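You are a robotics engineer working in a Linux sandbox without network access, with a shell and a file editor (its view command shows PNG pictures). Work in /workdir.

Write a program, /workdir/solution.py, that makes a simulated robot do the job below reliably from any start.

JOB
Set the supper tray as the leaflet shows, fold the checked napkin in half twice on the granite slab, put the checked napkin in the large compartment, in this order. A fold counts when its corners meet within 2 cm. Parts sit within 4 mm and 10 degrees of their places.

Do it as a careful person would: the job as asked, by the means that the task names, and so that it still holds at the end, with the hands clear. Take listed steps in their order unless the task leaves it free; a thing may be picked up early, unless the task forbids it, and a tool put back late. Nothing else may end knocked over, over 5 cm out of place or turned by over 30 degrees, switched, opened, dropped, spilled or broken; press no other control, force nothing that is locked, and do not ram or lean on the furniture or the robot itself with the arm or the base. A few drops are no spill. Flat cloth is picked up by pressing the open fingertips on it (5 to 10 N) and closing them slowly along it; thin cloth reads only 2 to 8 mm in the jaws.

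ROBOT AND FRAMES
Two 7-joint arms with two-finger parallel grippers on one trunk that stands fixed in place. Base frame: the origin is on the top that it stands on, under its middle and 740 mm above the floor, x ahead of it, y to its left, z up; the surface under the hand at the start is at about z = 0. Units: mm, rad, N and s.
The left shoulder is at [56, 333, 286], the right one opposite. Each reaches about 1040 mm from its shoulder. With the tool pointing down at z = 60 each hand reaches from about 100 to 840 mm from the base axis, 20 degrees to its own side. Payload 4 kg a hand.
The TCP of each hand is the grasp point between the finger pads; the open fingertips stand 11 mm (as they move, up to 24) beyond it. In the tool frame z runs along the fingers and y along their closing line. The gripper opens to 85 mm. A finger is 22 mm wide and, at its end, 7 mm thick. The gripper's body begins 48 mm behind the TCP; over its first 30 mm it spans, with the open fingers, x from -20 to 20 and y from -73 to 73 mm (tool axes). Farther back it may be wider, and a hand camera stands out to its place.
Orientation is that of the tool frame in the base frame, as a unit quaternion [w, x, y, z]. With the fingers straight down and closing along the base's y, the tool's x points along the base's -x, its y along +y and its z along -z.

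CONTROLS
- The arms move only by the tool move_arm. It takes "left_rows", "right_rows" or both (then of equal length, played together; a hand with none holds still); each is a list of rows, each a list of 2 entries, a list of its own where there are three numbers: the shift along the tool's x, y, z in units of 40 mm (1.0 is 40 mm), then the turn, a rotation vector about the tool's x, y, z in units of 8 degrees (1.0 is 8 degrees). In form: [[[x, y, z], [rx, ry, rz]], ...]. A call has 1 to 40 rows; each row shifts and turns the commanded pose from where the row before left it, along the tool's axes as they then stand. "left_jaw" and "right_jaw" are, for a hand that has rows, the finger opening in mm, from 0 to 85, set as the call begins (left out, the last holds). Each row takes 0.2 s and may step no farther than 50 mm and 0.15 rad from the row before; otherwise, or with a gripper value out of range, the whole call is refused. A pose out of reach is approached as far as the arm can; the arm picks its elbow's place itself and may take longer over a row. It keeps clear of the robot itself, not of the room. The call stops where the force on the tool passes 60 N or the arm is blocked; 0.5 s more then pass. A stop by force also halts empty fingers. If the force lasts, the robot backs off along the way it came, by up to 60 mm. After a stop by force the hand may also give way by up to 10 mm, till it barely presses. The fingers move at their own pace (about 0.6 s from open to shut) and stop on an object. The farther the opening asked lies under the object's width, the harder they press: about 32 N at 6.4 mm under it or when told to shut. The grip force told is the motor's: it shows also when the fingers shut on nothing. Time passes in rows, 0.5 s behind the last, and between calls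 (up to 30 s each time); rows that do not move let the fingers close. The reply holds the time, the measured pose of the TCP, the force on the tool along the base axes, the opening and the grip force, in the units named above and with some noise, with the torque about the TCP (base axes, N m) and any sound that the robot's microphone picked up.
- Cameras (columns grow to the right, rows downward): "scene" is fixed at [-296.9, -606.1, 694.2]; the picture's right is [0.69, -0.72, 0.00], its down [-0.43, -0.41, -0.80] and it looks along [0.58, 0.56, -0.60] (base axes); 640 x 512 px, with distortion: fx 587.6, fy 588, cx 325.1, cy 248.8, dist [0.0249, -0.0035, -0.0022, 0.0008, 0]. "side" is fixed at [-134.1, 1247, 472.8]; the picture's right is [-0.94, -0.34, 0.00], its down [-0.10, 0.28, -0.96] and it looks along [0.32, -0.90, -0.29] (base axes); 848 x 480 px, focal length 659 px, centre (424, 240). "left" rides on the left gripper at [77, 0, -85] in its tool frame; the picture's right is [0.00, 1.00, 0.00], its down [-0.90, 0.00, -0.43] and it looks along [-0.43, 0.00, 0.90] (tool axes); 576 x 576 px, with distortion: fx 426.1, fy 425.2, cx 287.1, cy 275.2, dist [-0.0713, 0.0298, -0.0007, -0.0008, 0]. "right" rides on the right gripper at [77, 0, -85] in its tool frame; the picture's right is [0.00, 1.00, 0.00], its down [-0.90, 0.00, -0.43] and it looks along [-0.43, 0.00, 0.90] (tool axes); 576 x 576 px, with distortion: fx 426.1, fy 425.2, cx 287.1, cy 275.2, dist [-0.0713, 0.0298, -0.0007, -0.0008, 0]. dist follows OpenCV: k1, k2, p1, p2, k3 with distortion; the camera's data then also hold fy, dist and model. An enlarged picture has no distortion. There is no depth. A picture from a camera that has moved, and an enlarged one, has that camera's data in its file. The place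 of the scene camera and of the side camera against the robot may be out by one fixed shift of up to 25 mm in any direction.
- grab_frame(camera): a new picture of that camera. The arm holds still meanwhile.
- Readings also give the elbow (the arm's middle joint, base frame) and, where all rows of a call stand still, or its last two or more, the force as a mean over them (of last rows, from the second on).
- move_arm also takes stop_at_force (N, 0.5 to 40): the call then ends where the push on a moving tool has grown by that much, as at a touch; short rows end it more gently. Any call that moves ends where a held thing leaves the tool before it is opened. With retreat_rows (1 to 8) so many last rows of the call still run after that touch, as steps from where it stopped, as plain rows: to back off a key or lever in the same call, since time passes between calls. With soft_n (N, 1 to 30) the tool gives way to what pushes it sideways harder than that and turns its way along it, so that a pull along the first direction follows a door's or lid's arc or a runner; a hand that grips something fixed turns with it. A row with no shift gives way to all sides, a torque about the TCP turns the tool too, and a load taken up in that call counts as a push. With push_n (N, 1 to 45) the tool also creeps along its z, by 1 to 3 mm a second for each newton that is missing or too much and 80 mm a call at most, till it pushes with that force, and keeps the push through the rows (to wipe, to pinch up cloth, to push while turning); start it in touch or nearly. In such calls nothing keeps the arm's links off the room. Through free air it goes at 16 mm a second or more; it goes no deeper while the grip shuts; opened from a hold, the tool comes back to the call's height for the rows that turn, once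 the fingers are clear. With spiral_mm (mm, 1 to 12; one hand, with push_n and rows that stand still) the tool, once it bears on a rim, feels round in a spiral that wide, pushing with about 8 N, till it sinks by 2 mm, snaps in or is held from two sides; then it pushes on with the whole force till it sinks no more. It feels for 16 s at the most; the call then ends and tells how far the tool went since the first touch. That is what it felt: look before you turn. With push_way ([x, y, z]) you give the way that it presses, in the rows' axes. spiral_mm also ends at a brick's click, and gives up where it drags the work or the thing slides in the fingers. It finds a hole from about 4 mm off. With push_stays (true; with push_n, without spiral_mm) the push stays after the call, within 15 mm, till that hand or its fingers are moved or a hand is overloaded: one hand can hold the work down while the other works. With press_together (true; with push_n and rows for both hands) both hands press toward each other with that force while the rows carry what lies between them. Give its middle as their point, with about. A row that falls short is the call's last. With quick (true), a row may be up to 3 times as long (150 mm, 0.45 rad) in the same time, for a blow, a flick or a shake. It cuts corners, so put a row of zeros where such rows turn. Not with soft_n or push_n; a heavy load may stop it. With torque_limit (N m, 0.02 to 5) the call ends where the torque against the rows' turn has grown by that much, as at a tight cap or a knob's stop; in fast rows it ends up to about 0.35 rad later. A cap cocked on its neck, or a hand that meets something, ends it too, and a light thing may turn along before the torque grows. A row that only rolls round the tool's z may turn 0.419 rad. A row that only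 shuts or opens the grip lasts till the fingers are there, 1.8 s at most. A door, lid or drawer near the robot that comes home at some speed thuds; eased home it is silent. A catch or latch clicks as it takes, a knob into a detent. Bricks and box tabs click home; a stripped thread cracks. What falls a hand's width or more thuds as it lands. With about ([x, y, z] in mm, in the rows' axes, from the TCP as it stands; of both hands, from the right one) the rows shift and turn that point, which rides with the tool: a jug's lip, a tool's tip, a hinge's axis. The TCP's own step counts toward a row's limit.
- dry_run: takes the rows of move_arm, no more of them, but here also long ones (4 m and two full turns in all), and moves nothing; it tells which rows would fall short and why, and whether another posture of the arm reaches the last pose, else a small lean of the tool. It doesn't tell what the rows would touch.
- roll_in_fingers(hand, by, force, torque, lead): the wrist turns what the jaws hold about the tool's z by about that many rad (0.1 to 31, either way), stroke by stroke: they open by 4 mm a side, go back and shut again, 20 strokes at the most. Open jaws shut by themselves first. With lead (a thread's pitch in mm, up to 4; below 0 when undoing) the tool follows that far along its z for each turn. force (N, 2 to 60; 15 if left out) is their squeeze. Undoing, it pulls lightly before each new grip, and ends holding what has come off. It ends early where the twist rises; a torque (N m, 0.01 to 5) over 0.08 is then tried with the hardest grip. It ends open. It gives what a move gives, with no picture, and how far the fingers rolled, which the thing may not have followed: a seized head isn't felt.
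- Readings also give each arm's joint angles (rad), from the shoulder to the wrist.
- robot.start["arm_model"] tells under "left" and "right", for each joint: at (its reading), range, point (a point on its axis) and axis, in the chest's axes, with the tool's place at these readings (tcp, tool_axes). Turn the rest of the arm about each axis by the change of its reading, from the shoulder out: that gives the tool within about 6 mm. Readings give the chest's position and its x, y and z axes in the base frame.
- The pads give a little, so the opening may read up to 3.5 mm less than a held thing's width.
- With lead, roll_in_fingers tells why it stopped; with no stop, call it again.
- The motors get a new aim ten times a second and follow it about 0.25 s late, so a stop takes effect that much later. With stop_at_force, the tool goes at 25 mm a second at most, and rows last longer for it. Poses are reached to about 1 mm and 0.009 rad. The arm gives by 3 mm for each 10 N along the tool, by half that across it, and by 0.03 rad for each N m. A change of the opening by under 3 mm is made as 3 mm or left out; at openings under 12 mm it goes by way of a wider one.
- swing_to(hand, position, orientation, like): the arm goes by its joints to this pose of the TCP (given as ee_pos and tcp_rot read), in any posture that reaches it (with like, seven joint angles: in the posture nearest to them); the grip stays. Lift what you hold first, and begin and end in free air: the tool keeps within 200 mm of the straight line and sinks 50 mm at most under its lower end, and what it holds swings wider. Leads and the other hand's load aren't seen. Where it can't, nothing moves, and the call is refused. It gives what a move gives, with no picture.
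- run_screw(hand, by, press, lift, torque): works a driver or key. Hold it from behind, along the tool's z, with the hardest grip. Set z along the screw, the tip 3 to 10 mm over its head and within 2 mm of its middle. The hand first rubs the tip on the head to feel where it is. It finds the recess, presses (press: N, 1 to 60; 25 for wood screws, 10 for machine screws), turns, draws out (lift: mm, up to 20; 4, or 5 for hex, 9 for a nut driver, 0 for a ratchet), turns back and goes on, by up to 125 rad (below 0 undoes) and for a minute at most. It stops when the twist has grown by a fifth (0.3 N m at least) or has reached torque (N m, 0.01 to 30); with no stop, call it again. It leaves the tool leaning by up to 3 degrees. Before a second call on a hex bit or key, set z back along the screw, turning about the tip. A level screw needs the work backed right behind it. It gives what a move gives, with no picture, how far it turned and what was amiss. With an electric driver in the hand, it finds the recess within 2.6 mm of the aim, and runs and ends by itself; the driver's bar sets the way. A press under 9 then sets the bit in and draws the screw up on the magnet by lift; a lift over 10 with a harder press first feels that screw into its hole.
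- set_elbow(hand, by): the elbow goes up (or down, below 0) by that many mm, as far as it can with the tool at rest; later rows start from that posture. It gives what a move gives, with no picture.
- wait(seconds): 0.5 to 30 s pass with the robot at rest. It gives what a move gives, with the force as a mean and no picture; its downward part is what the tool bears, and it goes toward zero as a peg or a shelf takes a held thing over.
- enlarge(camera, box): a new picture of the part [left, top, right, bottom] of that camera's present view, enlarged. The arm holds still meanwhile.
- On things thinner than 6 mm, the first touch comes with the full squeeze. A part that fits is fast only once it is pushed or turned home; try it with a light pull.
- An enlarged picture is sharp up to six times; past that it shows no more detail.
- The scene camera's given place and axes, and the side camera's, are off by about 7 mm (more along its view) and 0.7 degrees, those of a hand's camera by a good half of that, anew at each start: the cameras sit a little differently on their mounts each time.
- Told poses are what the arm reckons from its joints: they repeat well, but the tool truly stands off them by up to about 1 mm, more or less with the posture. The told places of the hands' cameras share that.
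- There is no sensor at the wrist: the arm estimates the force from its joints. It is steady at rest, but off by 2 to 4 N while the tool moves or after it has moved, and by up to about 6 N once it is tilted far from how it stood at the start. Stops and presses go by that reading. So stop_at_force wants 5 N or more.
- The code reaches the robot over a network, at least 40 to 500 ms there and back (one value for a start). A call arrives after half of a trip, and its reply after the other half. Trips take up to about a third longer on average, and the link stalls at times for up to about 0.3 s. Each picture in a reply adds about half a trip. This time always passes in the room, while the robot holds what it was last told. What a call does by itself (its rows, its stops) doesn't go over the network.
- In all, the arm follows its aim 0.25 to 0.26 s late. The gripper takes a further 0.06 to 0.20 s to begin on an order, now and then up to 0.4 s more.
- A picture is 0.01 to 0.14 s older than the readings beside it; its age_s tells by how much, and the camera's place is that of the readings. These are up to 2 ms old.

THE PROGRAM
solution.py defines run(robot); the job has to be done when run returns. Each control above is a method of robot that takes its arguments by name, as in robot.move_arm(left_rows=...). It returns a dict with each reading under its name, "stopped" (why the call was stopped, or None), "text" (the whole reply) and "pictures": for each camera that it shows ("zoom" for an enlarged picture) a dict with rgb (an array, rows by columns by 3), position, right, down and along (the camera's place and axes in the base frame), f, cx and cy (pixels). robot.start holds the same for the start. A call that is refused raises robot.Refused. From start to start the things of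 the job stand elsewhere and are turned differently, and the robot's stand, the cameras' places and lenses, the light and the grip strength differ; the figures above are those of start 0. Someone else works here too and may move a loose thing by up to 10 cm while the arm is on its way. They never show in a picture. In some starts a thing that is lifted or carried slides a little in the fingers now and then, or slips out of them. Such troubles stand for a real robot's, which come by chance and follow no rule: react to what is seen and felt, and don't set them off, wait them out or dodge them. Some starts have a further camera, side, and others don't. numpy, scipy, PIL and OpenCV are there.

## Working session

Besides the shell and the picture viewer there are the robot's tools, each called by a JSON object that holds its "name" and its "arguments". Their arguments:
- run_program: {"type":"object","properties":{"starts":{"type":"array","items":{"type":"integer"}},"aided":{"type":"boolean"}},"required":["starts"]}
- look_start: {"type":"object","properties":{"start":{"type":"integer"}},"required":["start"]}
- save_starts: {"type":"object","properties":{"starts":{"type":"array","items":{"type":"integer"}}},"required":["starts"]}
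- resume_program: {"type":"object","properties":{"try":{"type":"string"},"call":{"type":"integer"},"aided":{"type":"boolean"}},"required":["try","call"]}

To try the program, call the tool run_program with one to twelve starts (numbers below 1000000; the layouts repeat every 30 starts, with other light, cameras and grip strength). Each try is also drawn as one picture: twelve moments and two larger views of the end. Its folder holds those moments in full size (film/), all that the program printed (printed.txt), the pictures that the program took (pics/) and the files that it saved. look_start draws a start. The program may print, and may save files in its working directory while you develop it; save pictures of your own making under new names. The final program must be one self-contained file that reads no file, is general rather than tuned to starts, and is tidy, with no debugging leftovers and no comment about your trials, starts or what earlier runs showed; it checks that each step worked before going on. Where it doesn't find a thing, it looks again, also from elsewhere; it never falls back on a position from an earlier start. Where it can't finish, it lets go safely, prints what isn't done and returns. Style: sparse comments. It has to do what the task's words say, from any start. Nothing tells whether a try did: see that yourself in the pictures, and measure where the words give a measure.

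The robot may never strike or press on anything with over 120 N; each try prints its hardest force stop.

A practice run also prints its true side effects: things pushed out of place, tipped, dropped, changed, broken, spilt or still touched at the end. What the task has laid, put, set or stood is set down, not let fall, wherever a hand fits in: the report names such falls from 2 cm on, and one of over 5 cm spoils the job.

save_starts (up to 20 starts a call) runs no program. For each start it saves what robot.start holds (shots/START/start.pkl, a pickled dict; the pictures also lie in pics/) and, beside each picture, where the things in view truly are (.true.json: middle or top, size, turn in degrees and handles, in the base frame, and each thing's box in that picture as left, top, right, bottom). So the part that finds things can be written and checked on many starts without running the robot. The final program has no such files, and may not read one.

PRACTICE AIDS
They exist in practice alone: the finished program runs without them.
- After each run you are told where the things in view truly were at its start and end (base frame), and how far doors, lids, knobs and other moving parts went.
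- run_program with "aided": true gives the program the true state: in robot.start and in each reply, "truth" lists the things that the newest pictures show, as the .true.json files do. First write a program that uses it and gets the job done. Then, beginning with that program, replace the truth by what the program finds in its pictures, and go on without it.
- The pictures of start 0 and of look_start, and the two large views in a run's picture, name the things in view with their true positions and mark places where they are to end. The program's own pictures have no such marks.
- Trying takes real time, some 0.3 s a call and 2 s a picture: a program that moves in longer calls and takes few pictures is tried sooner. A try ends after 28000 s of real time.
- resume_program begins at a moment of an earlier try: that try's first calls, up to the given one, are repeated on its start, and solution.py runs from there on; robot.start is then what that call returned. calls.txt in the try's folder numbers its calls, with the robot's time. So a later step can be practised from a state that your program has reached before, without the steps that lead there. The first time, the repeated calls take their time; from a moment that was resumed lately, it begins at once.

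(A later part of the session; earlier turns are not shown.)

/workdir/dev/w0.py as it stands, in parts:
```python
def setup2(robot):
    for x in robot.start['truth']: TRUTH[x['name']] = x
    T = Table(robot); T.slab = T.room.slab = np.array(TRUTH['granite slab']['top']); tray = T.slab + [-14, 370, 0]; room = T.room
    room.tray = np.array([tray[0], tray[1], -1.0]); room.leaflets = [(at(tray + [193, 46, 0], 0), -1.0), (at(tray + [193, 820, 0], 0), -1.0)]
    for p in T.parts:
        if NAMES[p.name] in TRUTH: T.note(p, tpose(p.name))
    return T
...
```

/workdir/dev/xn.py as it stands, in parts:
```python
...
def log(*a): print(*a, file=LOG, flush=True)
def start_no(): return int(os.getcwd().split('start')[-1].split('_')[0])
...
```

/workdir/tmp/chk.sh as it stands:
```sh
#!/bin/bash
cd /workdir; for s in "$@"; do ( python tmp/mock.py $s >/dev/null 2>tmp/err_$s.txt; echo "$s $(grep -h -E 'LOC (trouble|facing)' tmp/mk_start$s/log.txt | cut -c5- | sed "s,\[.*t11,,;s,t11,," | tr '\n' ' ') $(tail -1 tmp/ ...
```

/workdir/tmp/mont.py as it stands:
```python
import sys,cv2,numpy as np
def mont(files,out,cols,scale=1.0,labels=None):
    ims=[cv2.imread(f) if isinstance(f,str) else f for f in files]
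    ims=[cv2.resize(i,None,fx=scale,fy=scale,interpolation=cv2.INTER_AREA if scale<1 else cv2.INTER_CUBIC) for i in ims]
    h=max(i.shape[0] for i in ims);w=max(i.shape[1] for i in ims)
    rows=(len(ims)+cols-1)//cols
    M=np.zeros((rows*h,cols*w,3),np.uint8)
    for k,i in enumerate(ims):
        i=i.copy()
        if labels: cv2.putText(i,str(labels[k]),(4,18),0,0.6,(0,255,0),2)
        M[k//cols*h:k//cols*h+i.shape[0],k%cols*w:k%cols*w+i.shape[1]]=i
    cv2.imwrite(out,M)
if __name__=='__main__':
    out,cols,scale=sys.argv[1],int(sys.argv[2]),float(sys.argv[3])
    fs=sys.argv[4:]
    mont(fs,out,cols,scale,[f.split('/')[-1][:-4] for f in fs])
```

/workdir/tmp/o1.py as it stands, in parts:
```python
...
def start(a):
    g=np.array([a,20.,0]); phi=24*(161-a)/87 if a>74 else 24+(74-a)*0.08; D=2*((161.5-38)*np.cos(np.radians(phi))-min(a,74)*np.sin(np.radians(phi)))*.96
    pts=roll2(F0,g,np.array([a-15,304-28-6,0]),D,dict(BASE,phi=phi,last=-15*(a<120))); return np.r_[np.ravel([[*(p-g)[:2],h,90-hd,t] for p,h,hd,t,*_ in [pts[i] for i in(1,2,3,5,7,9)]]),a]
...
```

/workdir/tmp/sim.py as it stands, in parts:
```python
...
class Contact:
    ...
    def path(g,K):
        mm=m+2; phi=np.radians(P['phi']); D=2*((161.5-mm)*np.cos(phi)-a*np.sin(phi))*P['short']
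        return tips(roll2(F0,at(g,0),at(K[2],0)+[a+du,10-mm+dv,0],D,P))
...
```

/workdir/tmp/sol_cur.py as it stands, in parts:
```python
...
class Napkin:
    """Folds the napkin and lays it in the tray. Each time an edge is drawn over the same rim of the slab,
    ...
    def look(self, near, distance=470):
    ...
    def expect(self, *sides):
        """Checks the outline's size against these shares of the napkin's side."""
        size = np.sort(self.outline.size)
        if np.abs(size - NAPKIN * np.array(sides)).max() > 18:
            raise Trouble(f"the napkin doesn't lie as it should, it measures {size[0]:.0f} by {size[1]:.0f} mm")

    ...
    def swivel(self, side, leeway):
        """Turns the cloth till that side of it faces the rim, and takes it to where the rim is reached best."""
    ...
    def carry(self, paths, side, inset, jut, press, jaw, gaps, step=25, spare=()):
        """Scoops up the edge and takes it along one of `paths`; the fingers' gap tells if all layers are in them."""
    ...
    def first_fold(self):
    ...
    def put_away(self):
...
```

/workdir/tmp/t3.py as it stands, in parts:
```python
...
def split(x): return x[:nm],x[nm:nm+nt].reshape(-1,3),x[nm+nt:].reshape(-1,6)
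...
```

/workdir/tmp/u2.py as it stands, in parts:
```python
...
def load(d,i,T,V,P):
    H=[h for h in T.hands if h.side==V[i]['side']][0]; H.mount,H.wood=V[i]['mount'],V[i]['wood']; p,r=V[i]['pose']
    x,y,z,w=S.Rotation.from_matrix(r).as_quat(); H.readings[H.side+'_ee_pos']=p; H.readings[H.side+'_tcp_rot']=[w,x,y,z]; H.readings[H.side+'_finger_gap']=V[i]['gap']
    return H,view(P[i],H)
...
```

```bash
cd /workdir && cat dev/c_cloth.py; cat dev/w1.py; cat tmp/build6.sh; cat tmp/tr.sh; cat tmp/tagm.py
```

```text
class Outline:
    """The napkin's outline: four sides, each a curve round a rectangle."""

    def __init__(self, centre, yaw, sides):
        slopes = [np.polyfit(s @ way(yaw + 90 * k + 90), s @ way(yaw + 90 * k), 1)[0] for k, s in enumerate(sides)]
        yaw -= np.degrees(np.average(slopes, weights=[len(s) ** 2 for s in sides]))
        self.sides, self.corners = sides, []
        for k in range(4):
            (a, b), (c, d) = sides[k][[-8, -1]], sides[(k + 1) % 4][[7, 0]]
            ahead, back = unit(unit(b - a) + way(yaw + 90 * k + 90)), unit(unit(d - c) + way(yaw + 90 * k))
            self.corners.append(b + ahead * np.linalg.solve(np.array([ahead[:2], -back[:2]]).T, (d - b)[:2])[0])
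        self.corners = np.array(self.corners)
        self.centre, self.yaw = centre, yaw
        self.points = np.concatenate([np.vstack([s, c]) for s, c in zip(sides, self.corners)])
        self.size = np.array([np.median(sides[k] @ way(yaw + 90 * k)) - np.median(sides[k + 2] @ way(yaw + 90 * k))
                              for k in (0, 1)])

    def edge(self, near, inward):
        """The point of the outline that lies in line with `near` along `inward`."""
        side = self.sides[int(np.round(wrap(heading(-inward) - self.yaw) / 90)) % 4]
        aside = np.abs((side - near) @ np.cross(UP, inward))
        return near + inward * np.mean((side[aside < aside.min() + 9] - near) @ inward)


def see_napkin(view, near, half=270):
    """The outline of the checked cloth near a point, or None."""
    points = grid(near, 0, half)
    rgb, free = view.sample(points, view.colours(0.9)), view.sample(points, view.free) > 0
    red, green, blue = np.moveaxis(rgb + 1, -1, 0)
    checks = ((red - 2 * green + blue) / (red + green + blue) > 0.22) & (red > 1.9 * green) & (red > 40) & free
    checks = cv2.morphologyEx(checks.astype(np.uint8), cv2.MORPH_OPEN, disc(2))
    count, labels = cv2.connectedComponents(cv2.dilate(checks, disc(15)))
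    if count < 2:
        return None
    cloth = checks * (labels == 1 + np.argmax(np.bincount(labels[checks > 0])[1:]))
    if cloth.sum() < 1500:
        return None
    middle, size, yaw = cv2.minAreaRect(points[cloth > 0][:, :2].astype(np.float32))
    centre, size = at(middle, near[2]), np.array(size) / 2

    # A colour table learnt inside and outside the red checks tells cloth from ground.
    hull = cv2.fillConvexPoly(np.zeros_like(checks), cv2.convexHull(cv2.findNonZero(cloth)), 1)
    away = cv2.distanceTransform(1 - hull, cv2.DIST_L2, 3)
    shade = np.log(rgb + 1)
    cells = np.stack([(shade[..., 0] - shade[..., 1]) * 30 + 8, (shade[..., 1] - shade[..., 2]) * 30 + 12,
                      shade[..., 1] * 9 - 15], axis=-1)
    cells = np.ravel_multi_index(tuple(np.moveaxis(cells.astype(int), -1, 0)), (64, 40, 40), mode="clip")
    inside, outside = (ndimage.gaussian_filter(np.bincount(cells[m], minlength=102400).reshape(64, 40, 40)
                                               / max(m.sum(), 1), 1.0).ravel()
                       for m in ((hull > 0) & free, (away > 14) & (away < 45) & free))
    vote = ((inside - outside) / (inside + outside + 2e-6))[cells].astype(np.float32) * free

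    sides, seen, trim = [], [], 12 if size.max() > NAPKIN / 3 else 20
    for k in range(4):
        out, depth, length = yaw + 90 * k, size[k % 2], size[1 - k % 2]
        band = grid(centre + (depth - 10) * way(out), out, (36, max(length - trim, 12)))
        cell = (band - points[0, 0]).astype(np.float32)
        votes = cv2.remap(vote, cell[..., 1], cell[..., 0], cv2.INTER_LINEAR)
        gain = ndimage.gaussian_filter1d(np.cumsum(votes, axis=0), 7, axis=1, mode="nearest")
        best = np.argmax(gain, axis=0) + 0.5
        index = np.arange(len(best))
        sound = ndimage.minimum_filter1d(np.abs(best - np.median(best)) < 13, 13, mode="nearest")
        if sound.any():
            best = ndimage.gaussian_filter1d(np.interp(index, index[sound], best[sound]), 4, mode="nearest")
        sides.append((band[0] + best[:, None] * way(out))[::3])
        seen.append(view.sample((sides[-1] + 4 * way(out))[None], view.free).mean())
    outline = Outline(centre, yaw, sides)
    outline.whole = min(seen) > 0.9
    return outline


def see_rim(view, near, inward, reach):
    """The slab's edge within `reach` of a guess, as a point and the way in; None if it doesn't show."""
    band = grid(at(near, SLAB_TOP), heading(-inward), (reach, 180))
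    free = view.sample(band, view.free) > 0
    red, yellow = hues(view.sample(band, view.balanced(0.8)) + 1e-3)
    vote = np.clip(np.hypot(red, yellow) / 0.26 - 1, -1, 1) * free
    found = np.argmax(ndimage.uniform_filter1d(np.cumsum(vote, axis=0), 9, axis=1), axis=0) + 0.5
    along = np.arange(len(found)) - 180
    seen = (found > 2) & (found < 2 * reach - 2) & free[np.minimum(found.astype(int) + 4, 2 * reach), along + 180]
    lines = np.array(list(product(np.arange(-0.1, 0.1, 0.005), range(2 * reach))))
    close = (np.abs(lines[:, :1] * along + lines[:, 1:] - found) < 1.5) & seen
    close = close[np.argmax(close.sum(axis=1))]
    if close.sum() < 70:
        return None
    slope, middle = np.polyfit(along[close], found[close], 1)
    return at(near, 0) + (reach - middle) * inward, way(heading(inward) - np.degrees(slope))


def see_flap(view, outline):
    """Where the checks run slantwise, as on a corner that has flipped back; None if they run square all over."""
    points = grid(outline.centre, outline.yaw, 64)
    along, across = np.gradient(ndimage.gaussian_filter(np.log(view.sample(points)[..., 1] + 2.0), 1.7))
    slope = along + 1j * across
    square, whole = (ndimage.gaussian_filter(np.abs(slope) * share, 11) for share in (np.cos(4 * np.angle(slope)), 1))
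    slant = square < -0.03 * whole
    return points[slant].mean(axis=0) if slant.sum() > 150 else None

def run(robot):
    T = setup2(robot); N = Napkin(T); log('LOC variant', start_no() % 30)
    try: N.first_fold(); N.second_fold(); N.put_away()
    except Trouble as e: log('LOC trouble', e)
#!/bin/bash
cd /workdir; cat dev/[a-h]_*.py dev/xn.py dev/xp.py dev/w0.py $(for f in "$@"; do echo dev/$f.py; done) > solution.py
python /workdir/tmp/tr.py $1 | sed 's/{jut:\([0-9.]*\),true:/\1/g; s/{off://; s/yaw://; s/stopped stopped in row . (right hand):the held thing left th /!/g'
import sys,glob,pickle,cv2,numpy as np; sys.path.insert(0,'/workdir/tmp'); from mont import mont
run,cols,size=sys.argv[1],int(sys.argv[2]),int(sys.argv[3]); tags=sys.argv[4].split(','); only=sys.argv[5:]; ims=[];lb=[]
for d in sorted(glob.glob('/workdir/runs/%s_*'%run),key=lambda d:int(d.split('start')[1])):
    if only and not any(d.endswith(o) for o in only): continue
    V=[]
    with open(d+'/views.pkl','rb') as f:
        while True:
            try: V.append(pickle.load(f))
            except EOFError: break
    P=[p for p in sorted(glob.glob(d+'/pics/*.png'),key=lambda p:int(p.split('/')[-1].split('_')[0])) if '/000_' not in p]; Hd=[p for p in P if p.endswith(('left.png','right.png'))]; Z=[p for p in P if p.endswith('zoom.png')]
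    for t in tags:
        fs=[Z[int(t[1:])]] if t[0]=='#' and int(t[1:])<len(Z) else Z if t=='zoom' else [p for p,v in zip(Hd,V) if v['tag']==t]
        for p in fs:
            im=cv2.imread(p); h,w=im.shape[:2]; im=im[:,(w-h)//2:(w+h)//2] if w>h else im[:440,68:508] if t not in('shut','held','lift','c-shut') else im
            ims.append(cv2.resize(im,(size,size),interpolation=cv2.INTER_AREA)); lb.append(d.split('start')[1]+' '+t)
mont(ims,'/workdir/tmp/m1.png',cols,1,lb)
```

```bash
cd /workdir/tmp && cat > rect.py <<'E'
"""rectified last pictures: rect.py NNN back start... (back = 1 for last picture)"""
import sys,glob,json,cv2,numpy as np,os
from mont import mont
def rect(p,half=110,k=2.4,z=9):
    c=json.load(open(p[:-4]+'.json')); im=cv2.imread(p)
    R=np.array([c['right'],c['down'],c['along']]); o=np.array(c['position'])
    def proj(P):
        L=(P-o)@R.T; x,y=L[...,0]/L[...,2],L[...,1]/L[...,2]; r=x*x+y*y; k1,k2,p1,p2,k3=c['dist']; s=1+r*(k1+r*k2)
        return np.stack([(x*s+2*p1*x*y+p2*(r+2*x*x))*c['f']+c['cx']-.5,(y*s+2*p2*x*y+p1*(r+2*y*y))*c['fy']+c['cy']-.5],-1).astype(np.float32)
    def warp(ctr,half,k):
        u=(np.arange(int(2*half*k))/k-half); X,Y=np.meshgrid(ctr[0]-u,ctr[1]-u,indexing='ij')
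        q=proj(np.stack([X,Y,X*0+z],-1)); return cv2.remap(im,q[...,0],q[...,1],cv2.INTER_CUBIC),X,Y
    a=R[2]; ctr=o+a*(z-o[2])/a[2]
    w,X,Y=warp(ctr,260,1); b,g,r=np.moveaxis(w.astype(float)+1,-1,0)
    m=((r-2*g+b)/(r+g+b)>.22)&(r>1.9*g)&(r>40); m=cv2.morphologyEx(m.astype(np.uint8),cv2.MORPH_OPEN,np.ones((5,5)))
    n,l=cv2.connectedComponents(cv2.dilate(m,np.ones((31,31),np.uint8))); m=(m>0)&(l==1+np.argmax(np.bincount(l[m>0])[1:]))
    ctr=np.array([(X[m].max()+X[m].min())/2,(Y[m].max()+Y[m].min())/2])
    w=cv2.convertScaleAbs(warp(ctr,half,k)[0],alpha=1.25)
    for i in range(0,w.shape[0],int(10*k)):
        L=12 if (i//int(10*k))%2==0 else 6
        cv2.line(w,(i,w.shape[0]-1),(i,w.shape[0]-L),(255,255,0),1); cv2.line(w,(w.shape[0]-1,i),(w.shape[0]-L,i),(255,255,0),1)
    return w
if __name__=='__main__':
    ims=[];lb=[]
    for s in sys.argv[3:]:
        d=glob.glob('/workdir/runs/%s_start%s'%(sys.argv[1],s))[0]
        P=[p for p in sorted(glob.glob(d+'/pics/*.png'),key=lambda p:int(p.split('/')[-1].split('_')[0])) if p.endswith(('left.png','right.png'))]
        for b in sys.argv[2].split(','):
            ims.append(rect(P[-int(b)],100,2)); lb.append('%s %s'%(s[-3:],os.path.basename(P[-int(b)])[:3]))
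    mont(ims,'/workdir/tmp/m1.png',4,1,lb)
E
python rect.py 076 1,3 101100 101102 101107 101108 101110 101111
```

```text
(no output)
```

View /workdir/tmp/m1.png

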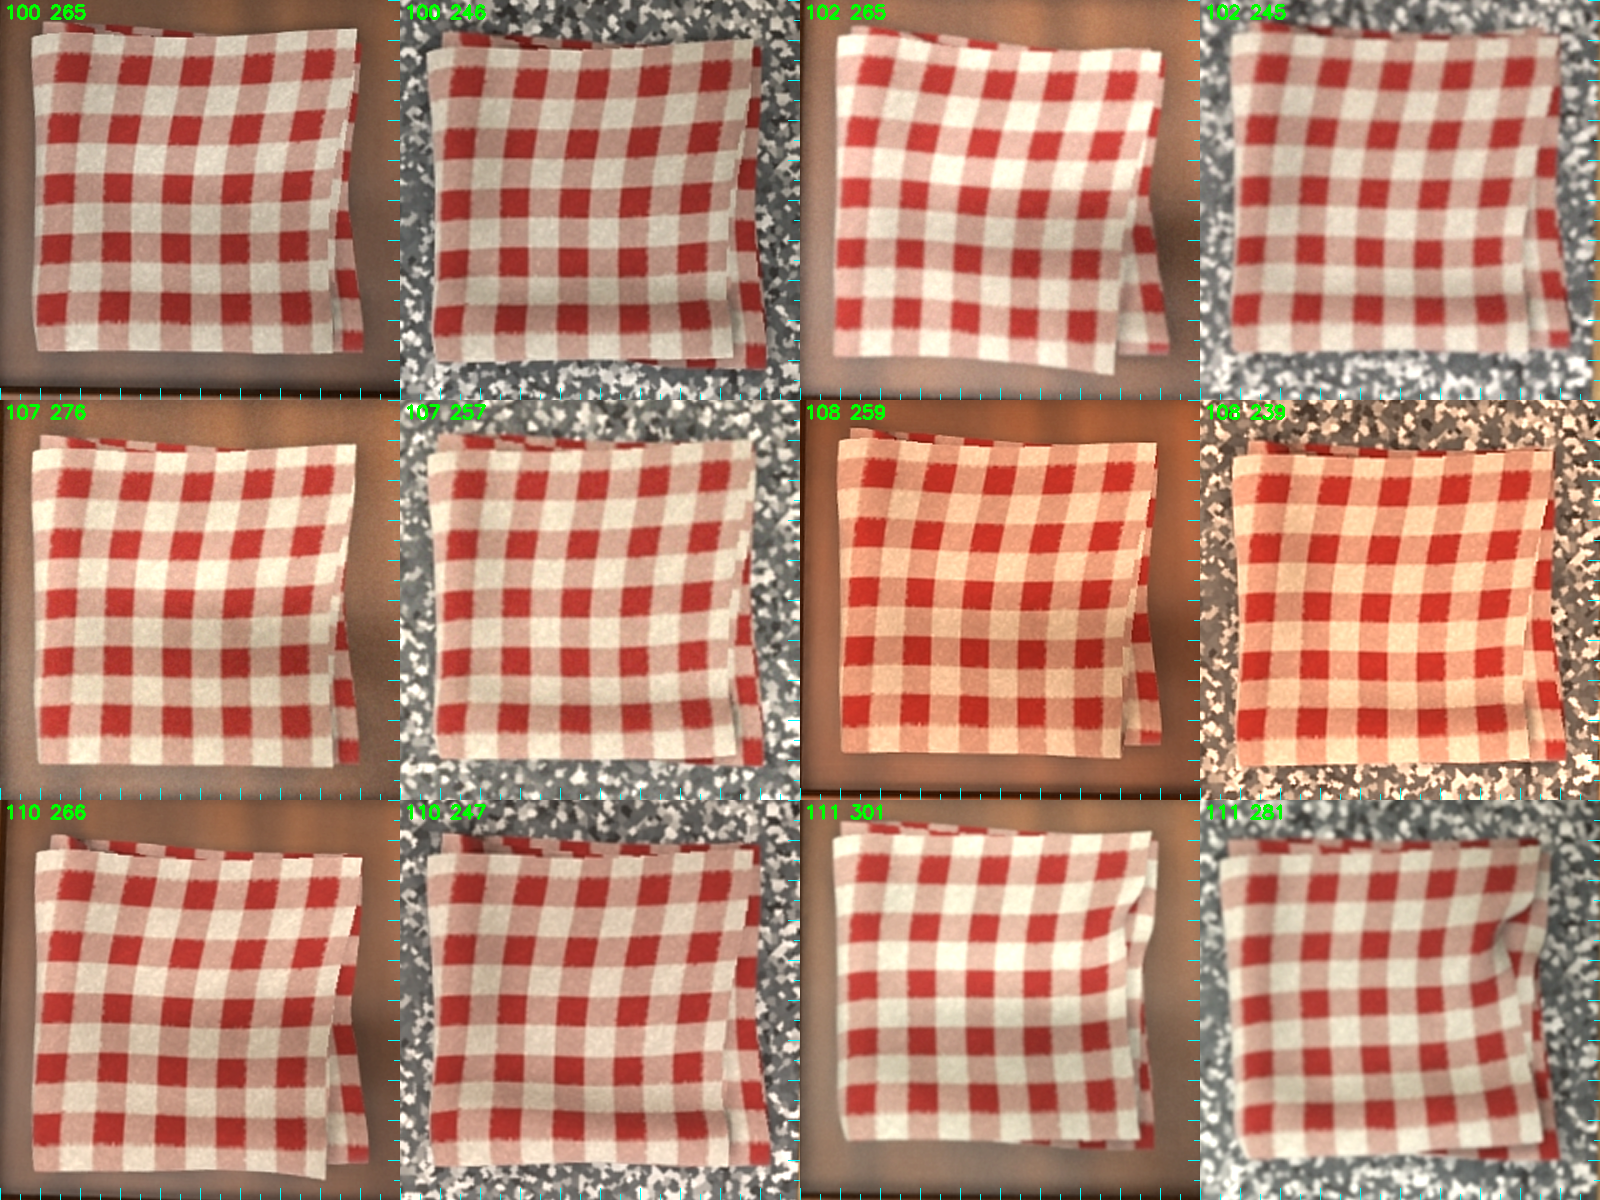

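```bash
cd /workdir && for n in 060 061 062 063 064 065 066 067 068 069 070 072 073; do d=$(ls -d runs/${n}_* 2>/dev/null | head -1); [ -z "$d" ] && continue; echo "== $n: $(ls -d runs/${n}_* | sed 's/.*start//' | awk '{printf "%d/%d ", $1%30, ($1/30)%3}')"; awk '/^def run\(robot\)/{n++; buf=""} {buf=buf"\n"$0} END{print buf}' $d/solution.py | grep -i "inset\|dict(" | cut -c1-260 | head -4; grep -h "inset, rise\|self.in_front else" $d/solution.py | cut -c1-170 | tail -2; done; cat dev/w0.py | head -60; cat tmp/tr.py
```

```text
== 060: 1/0 3/1 23/2 0/0 2/1 13/2 7/0 6/1 4/2 11/0 5/1 8/2 
    try: N.first_fold(); N.second_fold(); series(N, [dict(jut=j[(i + k) % 2], inset=s[(i // 2 + k) % 2], deep=14) for k in range(2)])
        side, (short, drift) = self.aside, (8, 0) if self.in_front else (18, 0)
        self.carry(self.lay_paths, self.aside, inset=58 if self.in_front else 68, jut=17, press=48, jaw=40,
== 061: 9/0 12/1 23/2 15/0 10/1 20/2 7/0 14/1 22/2 18/0 26/1 17/2 
        side, (short, drift) = -self.aside, (7, -1) if self.in_front else (3, -7)
        side, short = -self.aside, 4 if self.in_front else 13
== 062: 23/0 0/1 11/2 15/0 18/1 19/2 21/0 2/1 8/2 13/0 20/1 7/2 
        side, (short, drift) = -self.aside, (9, -1) if self.in_front else (3, -7)
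        side, short = -self.aside, 4 if self.in_front else 10
== 063: 0/0 2/1 13/2 7/0 23/1 11/2 8/0 20/1 1/2 3/0 4/1 5/2 
E2 = dict(edge=2, jaw=48, gaps=(2.45, 5.5), jut=14)
A, B, C, D = dict(E2, inset=72), dict(ct=30, L=1), dict(E2, inset=72, ct=30, L=2), dict(ct=30, L=2, inset=68)
        side, (short, drift) = -self.aside, (9, -1) if self.in_front else (3, -7)
        side, short = -self.aside, 4 if self.in_front else 12
== 064: 0/0 2/1 13/2 7/0 23/1 11/2 8/0 20/1 1/2 25/0 4/1 5/2 
A, B, C, D = dict(inset=68, deep=14), dict(inset=68, deep=20, ct=8), dict(inset=58, deep=20), dict(inset=68, deep=20, L=1)
        side, (short, drift) = -self.aside, (9, -1) if self.in_front else (3, -7)
        side, short = -self.aside, 4 if self.in_front else 12
== 065: 0/0 2/1 8/2 11/0 13/1 19/2 21/0 7/1 1/2 3/0 4/1 6/2 
        side, (short, drift) = -self.aside, (9, -1) if self.in_front else (3, -7)
        side, (short, drift) = -self.aside, (2, -1.5) if self.in_front else (12, 1.5)
== 066: 0/0 2/1 8/2 11/0 13/1 19/2 21/0 7/1 1/2 15/0 18/1 17/2 
V = [dict(), dict(short=18), dict(jut=16, deep=4), dict(short=18, jut=14, deep=6, L=2)] * 2 + [dict(), dict(short=18), dict(jut=16, deep=4), dict(short=18, jut=14, deep=6, L=2)]
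        side, (short, drift) = -self.aside, (2, -1.5) if self.in_front else (12, 1.5)
    side, (short, drift) = -self.aside, (2, -1.5) if self.in_front else (12, 1.5)
== 067: 0/0 2/1 8/2 11/0 13/1 19/2 21/0 7/1 23/2 15/0 20/1 17/2 
        side, (short, drift) = -self.aside, (9, -1) if self.in_front else (3, -7)
        side, (short, drift) = -self.aside, (2, -1.5) if self.in_front else (15, 1.5)
== 068: 0/1 1/2 2/0 3/1 7/2 13/0 15/1 16/2 22/0 23/1 24/2 28/0 
        side, (short, drift) = -self.aside, (9, -1) if self.in_front else (3, -7)
        side, (short, drift) = -self.aside, (2, -1.5) if self.in_front else (15, 1.5)
== 069: 3/0 4/1 5/2 1/0 6/1 9/2 12/0 22/1 26/2 14/0 16/1 28/2 
        N.carry(paths, side, inset=V['inset'], jut=10.5, press=48, jaw=24, gaps=(1.75, 2.5))
        N.carry(N.lay_paths, -side, inset=V['lay'], jut=12.5, press=48, jaw=40, gaps=(2.45, 4.2), step=16, spare=("tray",))
        side, (short, drift) = -self.aside, (9, -1) if self.in_front else (3, -7)
        side, (short, drift) = -self.aside, (2, -1.5) if self.in_front else (15, 1.5)
== 070: 3/0 4/1 5/2 1/0 6/1 9/2 27/0 29/1 26/2 14/0 16/1 28/2 
        N.carry(paths, side, inset=45, jut=10.5, press=35, jaw=24, gaps=(1.1, 1.95))
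        N.carry(paths, side, inset=V['inset'], jut=10.5, press=48, jaw=24, gaps=(1.75, 2.5))
        N.carry(N.lay_paths, -side, inset=V['lay'], jut=12.5, press=48, jaw=40, gaps=(2.45, 4.2), step=16, spare=("tray",))
        side, (short, drift) = -self.aside, (9, -1) if self.in_front else (3, -7)
        side, (short, drift) = -self.aside, (2, -1.5) if self.in_front else (15, 1.5)
== 072: 3/0 1/1 4/2 6/0 5/1 9/2 26/0 14/1 22/2 16/0 12/1 28/2 
== 073: 3/0 1/1 4/2 6/0 5/1 9/2 12/0 22/1 26/2 14/0 16/1 28/2 
    LAY.update([dict(lift=((46, 60, 32), (72, 95, 22), (115, 145, 12), (135, 190, 8), (135, 255, 8)), land=(8, 8, 6, 4, 5, 12, 22, 28)),
                dict(lift=((15, 60, 35), (45, 120, 20), (90, 195, 0), (110, 255, 0)), land=(0, 0, 0, 0, 3, 12, 22, 28)),
                dict(lift=((40, 60, 38), (62, 100, 30), (100, 155, 24), (120, 195, 20), (120, 255, 20)), land=(20, 20, 16, 14, 14, 16, 22, 28))][V])
        side, (short, drift) = -self.aside, (2, -1.5) if self.in_front else (15, 1.5)
def second(N, inset, rise, short, drift):

def setup2(robot):
    for x in robot.start['truth']: TRUTH[x['name']] = x
    T = Table(robot); T.slab = T.room.slab = np.array(TRUTH['granite slab']['top']); tray = T.slab + [-14, 370, 0]; room = T.room
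    room.tray = np.array([tray[0], tray[1], -1.0]); room.leaflets = [(at(tray + [193, 46, 0], 0), -1.0), (at(tray + [193, 820, 0], 0), -1.0)]
    for p in T.parts:
        if NAMES[p.name] in TRUTH: T.note(p, tpose(p.name))
    return T
def spread(): return int(round(max(norm((a - b)[:2]) for a, b in combinations(own(), 2))))
ri = lambda x: np.round(x).astype(int).tolist()
def _note(N, tag, **k):
    if 'checked napkin' not in TRUTH: log('LOC', tag, k); return
    C = own(); v, w = N.inward, N.aside
    if not hasattr(N, 'order'):
        o = sorted(range(4), key=lambda i: C[i] @ v); N.order = sorted(o[:2], key=lambda i: C[i] @ w) + sorted(o[2:], key=lambda i: C[i] @ w)
    K1, K2, K3, K4 = C[N.order] @ np.array([v, w]).T
    if tag == 'end': k['off'] = ri((at(TRUTH['checked napkin']['centre'], 0) - N.room.on_tray(COMPARTMENT))[:2]); k['ext'] = ri(np.abs((N.outline.corners - N.room.on_tray(COMPARTMENT)) @ turn(UP, N.room.tray[2]))[:, :2].max())
    if tag in ('two', 'end') and see_flap(N.view, N.outline) is not None: k['FLAP'] = 1
    if tag in ('one', 'two', 'end'): k['size'] = ri(N.outline.size)
    one = spread() > 150
    log('LOC', tag, *(() if tag == 'flat' else (ri(K1 - K3), ri(K2 - K4)) if one else (ri(K1 - K3), ri(K2 - K3), ri(K4 - K3), 'sp', spread())), 't%d' % TRUTH['checked napkin']['top_z'], k or '')
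    rec(tag, K=C[N.order], **k)
_expect = Napkin.expect
def _expect2(N, *sides):
    N.count = getattr(N, 'count', 0) + 1
    if N.count > 1: _note(N, ('one', 'two', 'end')[min(N.count, 4) - 2])
    return _expect(N, *sides)
Napkin.expect = _expect2
_survey = Napkin.survey
def _survey2(N):
    _survey(N); _note(N, 'flat', hand=N.hand.side)
Napkin.survey = _survey2
_look = Napkin.look
def _look2(N, near, dist=470):
    N.table.use(N.hand); TAG[0] = {380: 'two', 330: 'end'}.get(dist, 'flat' if N.level == CLOTH else 'one'); r = _look(N, near, dist); TAG[0] = ''; return r
Napkin.look = _look2
_carry = Napkin.carry
INCARRY = [False]
def _carry2(N, *a, **k):
    INCARRY[0] = True
    try: return _carry(N, *a, **k)
    finally: INCARRY[0] = False
Napkin.carry = _carry2
_stay = Hand.stay
def _stay2(H, count=1, **k):
    r = _stay(H, count, **k)
    if INCARRY[0] and k.get('jaw') == 0: log('LOC shut', H.gap)
    return r
Hand.stay = _stay2
_easiest = Hand.easiest
def _e(H, options, gap, spare=(), margin=4.0):
    r = _easiest(H, options, gap, spare, margin)
    if r is None and len(options) < 9:
        for o in options[:1] + options[-1:]: log('LOC dbg', H.side, 'clear', [round(H.room.clearance([p], gap, spare)) for p in o[1]], 'strain', [round(H.chain.plan(o[1][:i + 1], H.joints)[1], 2) for i in range(len(o[1]))], o[1][0][0].round())
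    if r and 'tray' in spare: log('LOC facing', round(heading(r[1][-1][0] - r[1][-6][0])))
    return r
Hand.easiest = _e
_use0 = Table.use
def _use1(T, hand):
    v = _use0(T, hand)
import sys, glob, re
for d in sorted(glob.glob(f'/workdir/runs/{sys.argv[1]}_*')):
    out = ''
    for l in open(d + '/log.txt'):
        if not l.startswith('LOC'): continue
        l = l[4:].strip().replace(', ', ',').replace("'", '').replace(': ', ':'); w = l.split()
        if w[0] == 'variant': out += ('\n   ' if '{' in l else d[-5:] + ' ') + w[1] + ' '
        elif w[0] in ('one', 'two'): out += l.split(' {')[0] + ' FLAP'*('FLAP' in l) + ' | '
        elif w[0] == 'shut': out += 'g' + w[1] + ' '
        elif w[0] == 'trace': out += '<' + l[6:] + '> '
        elif w[0] == 'drag': out += 'd'
        elif w[0] == 'facing': out += 'f' + w[1] + ' '
        elif w[0] in ('drawn', 'laid', 'end'): out += l.replace('size:', '').replace('drawn ', '') + ' '
        elif w[0] in ('trouble', 'dbg', 'stopped'): out += l[:int(sys.argv[2]) if len(sys.argv) > 2 else 60] + ' '
    print(out)
    for l in open(d + '/printed.txt'):
        if 'Error' in l: print('   ', l.strip())
```

```bash
cd /workdir && bash tmp/tr.sh 062 | cut -c1-230; for n in 061 062 063 067; do d=$(ls -d runs/${n}_* | head -1); grep -A7 "def second_fold" $d/solution.py | grep "paths\|carry" | cut -c1-150 | head -2; done; for n in $(seq 48 59); do d=$(ls -d runs/0${n}_* 2>/dev/null | head -1); [ -z "$d" ] && continue; echo "== $n: $(ls -d runs/0${n}_* | sed 's/.*start//' | awk '{printf "%d ", $1%30}')"; tail -25 $d/solution.py | grep "inset" | cut -c1-220 | head -3; done; cd tmp; python tagm.py 062 8 200 two,end
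```

```text
15143 23 g1.5 one [-3,8] [-3,8] t26 | g2.0 two [7,3] [-2,-1] [-11,-5] sp 20 t33 | f-91 g2.9 end [0,-2] [6,-1] [18,-3] sp 18 t29 [-12,-6],ext:102,[159,162]} 
15150 0 g1.6 one [3,7] [4,7] t26 | g1.9 two [5,-4] [-6,-13] [-13,-10] sp 19 t45 | f-91 g3.2 f-130 end [10,24] [31,36] [38,29] sp 48 t39 [-27,-29],ext:125,[178,154]} trouble the napkin doesnt lie wholly in the compartment 
15191 11 g1.6 one [-2,5] [3,4] t26 | g1.9 two [4,5] [-3,5] [-8,7] sp 12 t33 | f-90 g3.2 end [-2,-5] [3,-8] [9,-10] sp 13 t27 [-7,-2],ext:91,[160,159]} 
15225 15 g1.6 one [-3,5] [2,4] t26 | g1.9 two [1,6] [-4,4] [-10,4] sp 11 t33 | f-91 g2.9 end [-1,-5] [2,-4] [9,-5] sp 10 t28 [-6,-2],ext:89,[160,160]} 
15258 18 g1.6 one [-4,3] [4,3] t26 | g2.0 two [0,5] [-2,7] [-7,10] sp 12 t33 | f-90 g2.9 f-133 end [18,7] [15,23] [20,22] sp 30 t43 [-31,-37],ext:112,[136,179]} trouble the napkin doesnt lie as it should,it measures 136 b 
15289 19 g1.7 one [-3,5] [2,4] t26 | g2.0 two [-2,6] [2,5] [-5,4] sp 7 t31 | !!f-91 g3.1 end [-2,-6] [-5,-9] [51,-83] sp 97 t35 [2,0],ext:91,[151,154]} 
15321 21 g1.6 one [0,4] [8,2] t26 | g2.0 two [1,4] [-1,0] [-4,10] sp 11 t32 | !f-91 g2.8 end [-4,-8] [-5,-10] [55,-86] sp 102 t30 [6,2],ext:86,[158,161]} 
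15332 2 g1.5 one [-7,-1] [11,-2] t26 | g2.0 two [4,8] [3,5] [1,15] sp 15 t33 | f-90 g3.2 end [-1,-8] [-2,-7] [0,-17] sp 17 t33 [-4,2],ext:88,[158,162]} 
15368 8 g1.6 one [-3,4] [4,3] t26 | g2.0 two [12,5] [0,-3] [-5,1] sp 17 t33 | !f-90 g3.1 end [-3,-2] [8,0] [13,-4] sp 16 t31 [-9,-4],ext:92,[160,159]} 
15403 13 g1.5 one [-2,5] [4,4] t26 | g2.0 two [-2,5] [4,3] [-3,5] sp 7 t29 | f-91 g2.8 end [55,-71] [24,-102] [50,-128] sp 137 t33 [7,6],ext:93,[152,154]} 
15440 20 g1.6 one [-3,6] [2,4] t26 | g1.9 two [-2,7] [1,5] [-6,6] sp 8 t32 | f-90 g2.9 end [0,-8] [-1,-9] [5,-10] sp 11 t28 [5,-6],ext:86,[158,159]} 
15457 7 g1.5 one [0,4] [9,2] t26 | g2.0 two [-1,1] [3,-4] [0,5] sp 9 t31 | f-91 g3.2 end [4,-1] [-3,-31] [36,-90] sp 97 t27 [6,2],ext:94,[156,157]} 
        paths = partial(self.fold_paths, side, slant=0, pivot=0, rise=52, short=short, drift=-3)
        self.carry(paths, side, inset=68, jut=10.5, press=48, jaw=24, gaps=(1.75, 2.38))
        paths = partial(self.fold_paths, side, slant=0, pivot=0, rise=52, short=short, drift=1.5)
        self.carry(paths, side, inset=68, jut=10.5, press=48, jaw=24, gaps=(1.75, 2.38))
        paths = partial(self.fold_paths, side, slant=0, pivot=0, rise=52, short=short, drift=1.5)
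        self.carry(paths, side, inset=68, jut=10.5, press=48, jaw=24, gaps=(1.75, 2.38))
        paths = partial(self.fold_paths, side, slant=0, pivot=0, rise=52, short=short, drift=drift)
        self.carry(paths, side, inset=68, jut=10.5, press=48, jaw=24, gaps=(1.75, 2.5))
== 48: 0 1 3 23 2 4 6 7 5 9 11 13 
== 49: 0 1 3 23 2 4 6 7 5 9 11 13 
== 50: 0 1 3 23 2 4 6 12 5 9 13 22 
== 51: 0 1 3 2 4 6 5 9 13 7 12 23 
== 52: 1 3 23 0 2 13 7 6 4 11 8 5 
== 53: 1 3 0 2 13 7 6 4 
    N.carry(partial(lay2, N, box, facings), N.aside, inset=TUNE['inset'], jut=TUNE['jut'], press=TUNE['press'], jaw=TUNE['jaw'], gaps=(1, 9), spare=('tray',))
== 54: 13 
== 55: 13 
== 56: 13 
== 57: 13 
== 58: 1 3 23 0 2 13 7 6 4 11 5 8 
== 59: 1 3 23 0 2 13 7 6 4 11 5 8 
    try: N.first_fold(); N.second_fold(); series(N, [dict(jut=j[(i + k) % 3], inset=s[(i // 3 + k) % 3], zoom=k != 1) for k in range(3)])
```

View /workdir/tmp/m1.png

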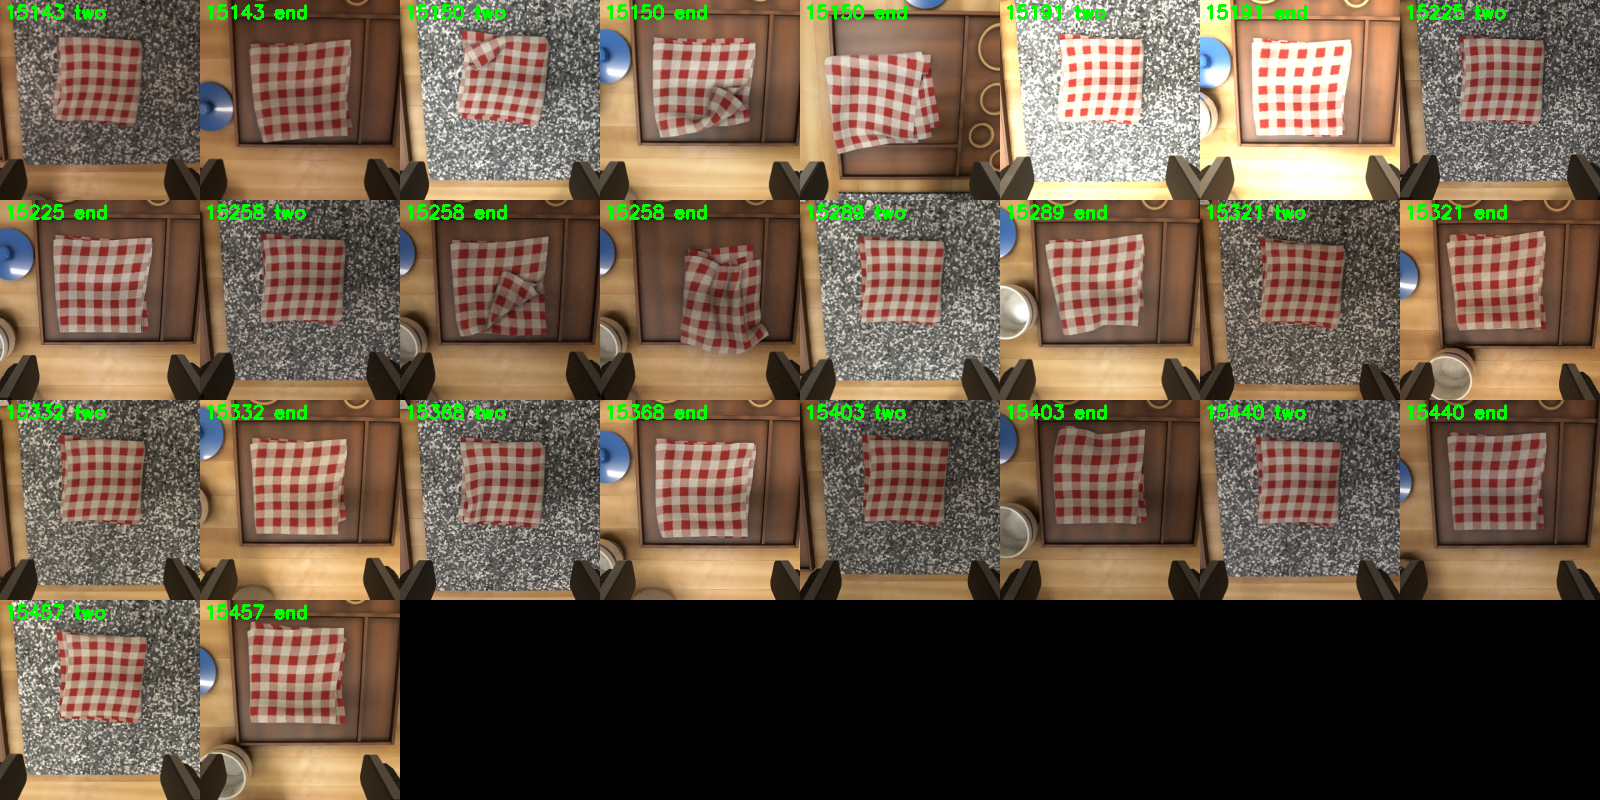

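```bash
cd /workdir && cat > dev/w11.py <<'E'

def second(N, inset, **k):
    side = -N.aside
    N.swivel(side, 60)
    N.carry(partial(N.fold_paths, side, **k), side, inset=inset, jut=10.5, press=48, jaw=24, gaps=(1.75, 2.5))
    N.look(N.centre + 80 * N.inward, 380); N.expect(0.5, 0.5)
def run(robot):
    T = setup2(robot); N = Napkin(T); V = (start_no() // 30) % 3; log('LOC variant', '%d/%d' % (start_no() % 30, V))
    P = [dict(inset=68, rise=52, over=30, short=9, drift=-1.5), dict(inset=78, rise=46, over=45, short=8, drift=-1.5), dict(inset=86, rise=46, over=45, short=7, drift=1)][V]
    try: N.first_fold(); second(N, **P); N.put_away()
    except Trouble as e: log('LOC trouble', e)
E
bash tmp/build6.sh w11; timeout 100 bash tmp/chk.sh 19440 19481 19515 2>&1 | tail -4
```

```text
19481 facing -91 trouble a corner of the napkin has flipped back  
19440 facing -91  
19515 facing -91  
```

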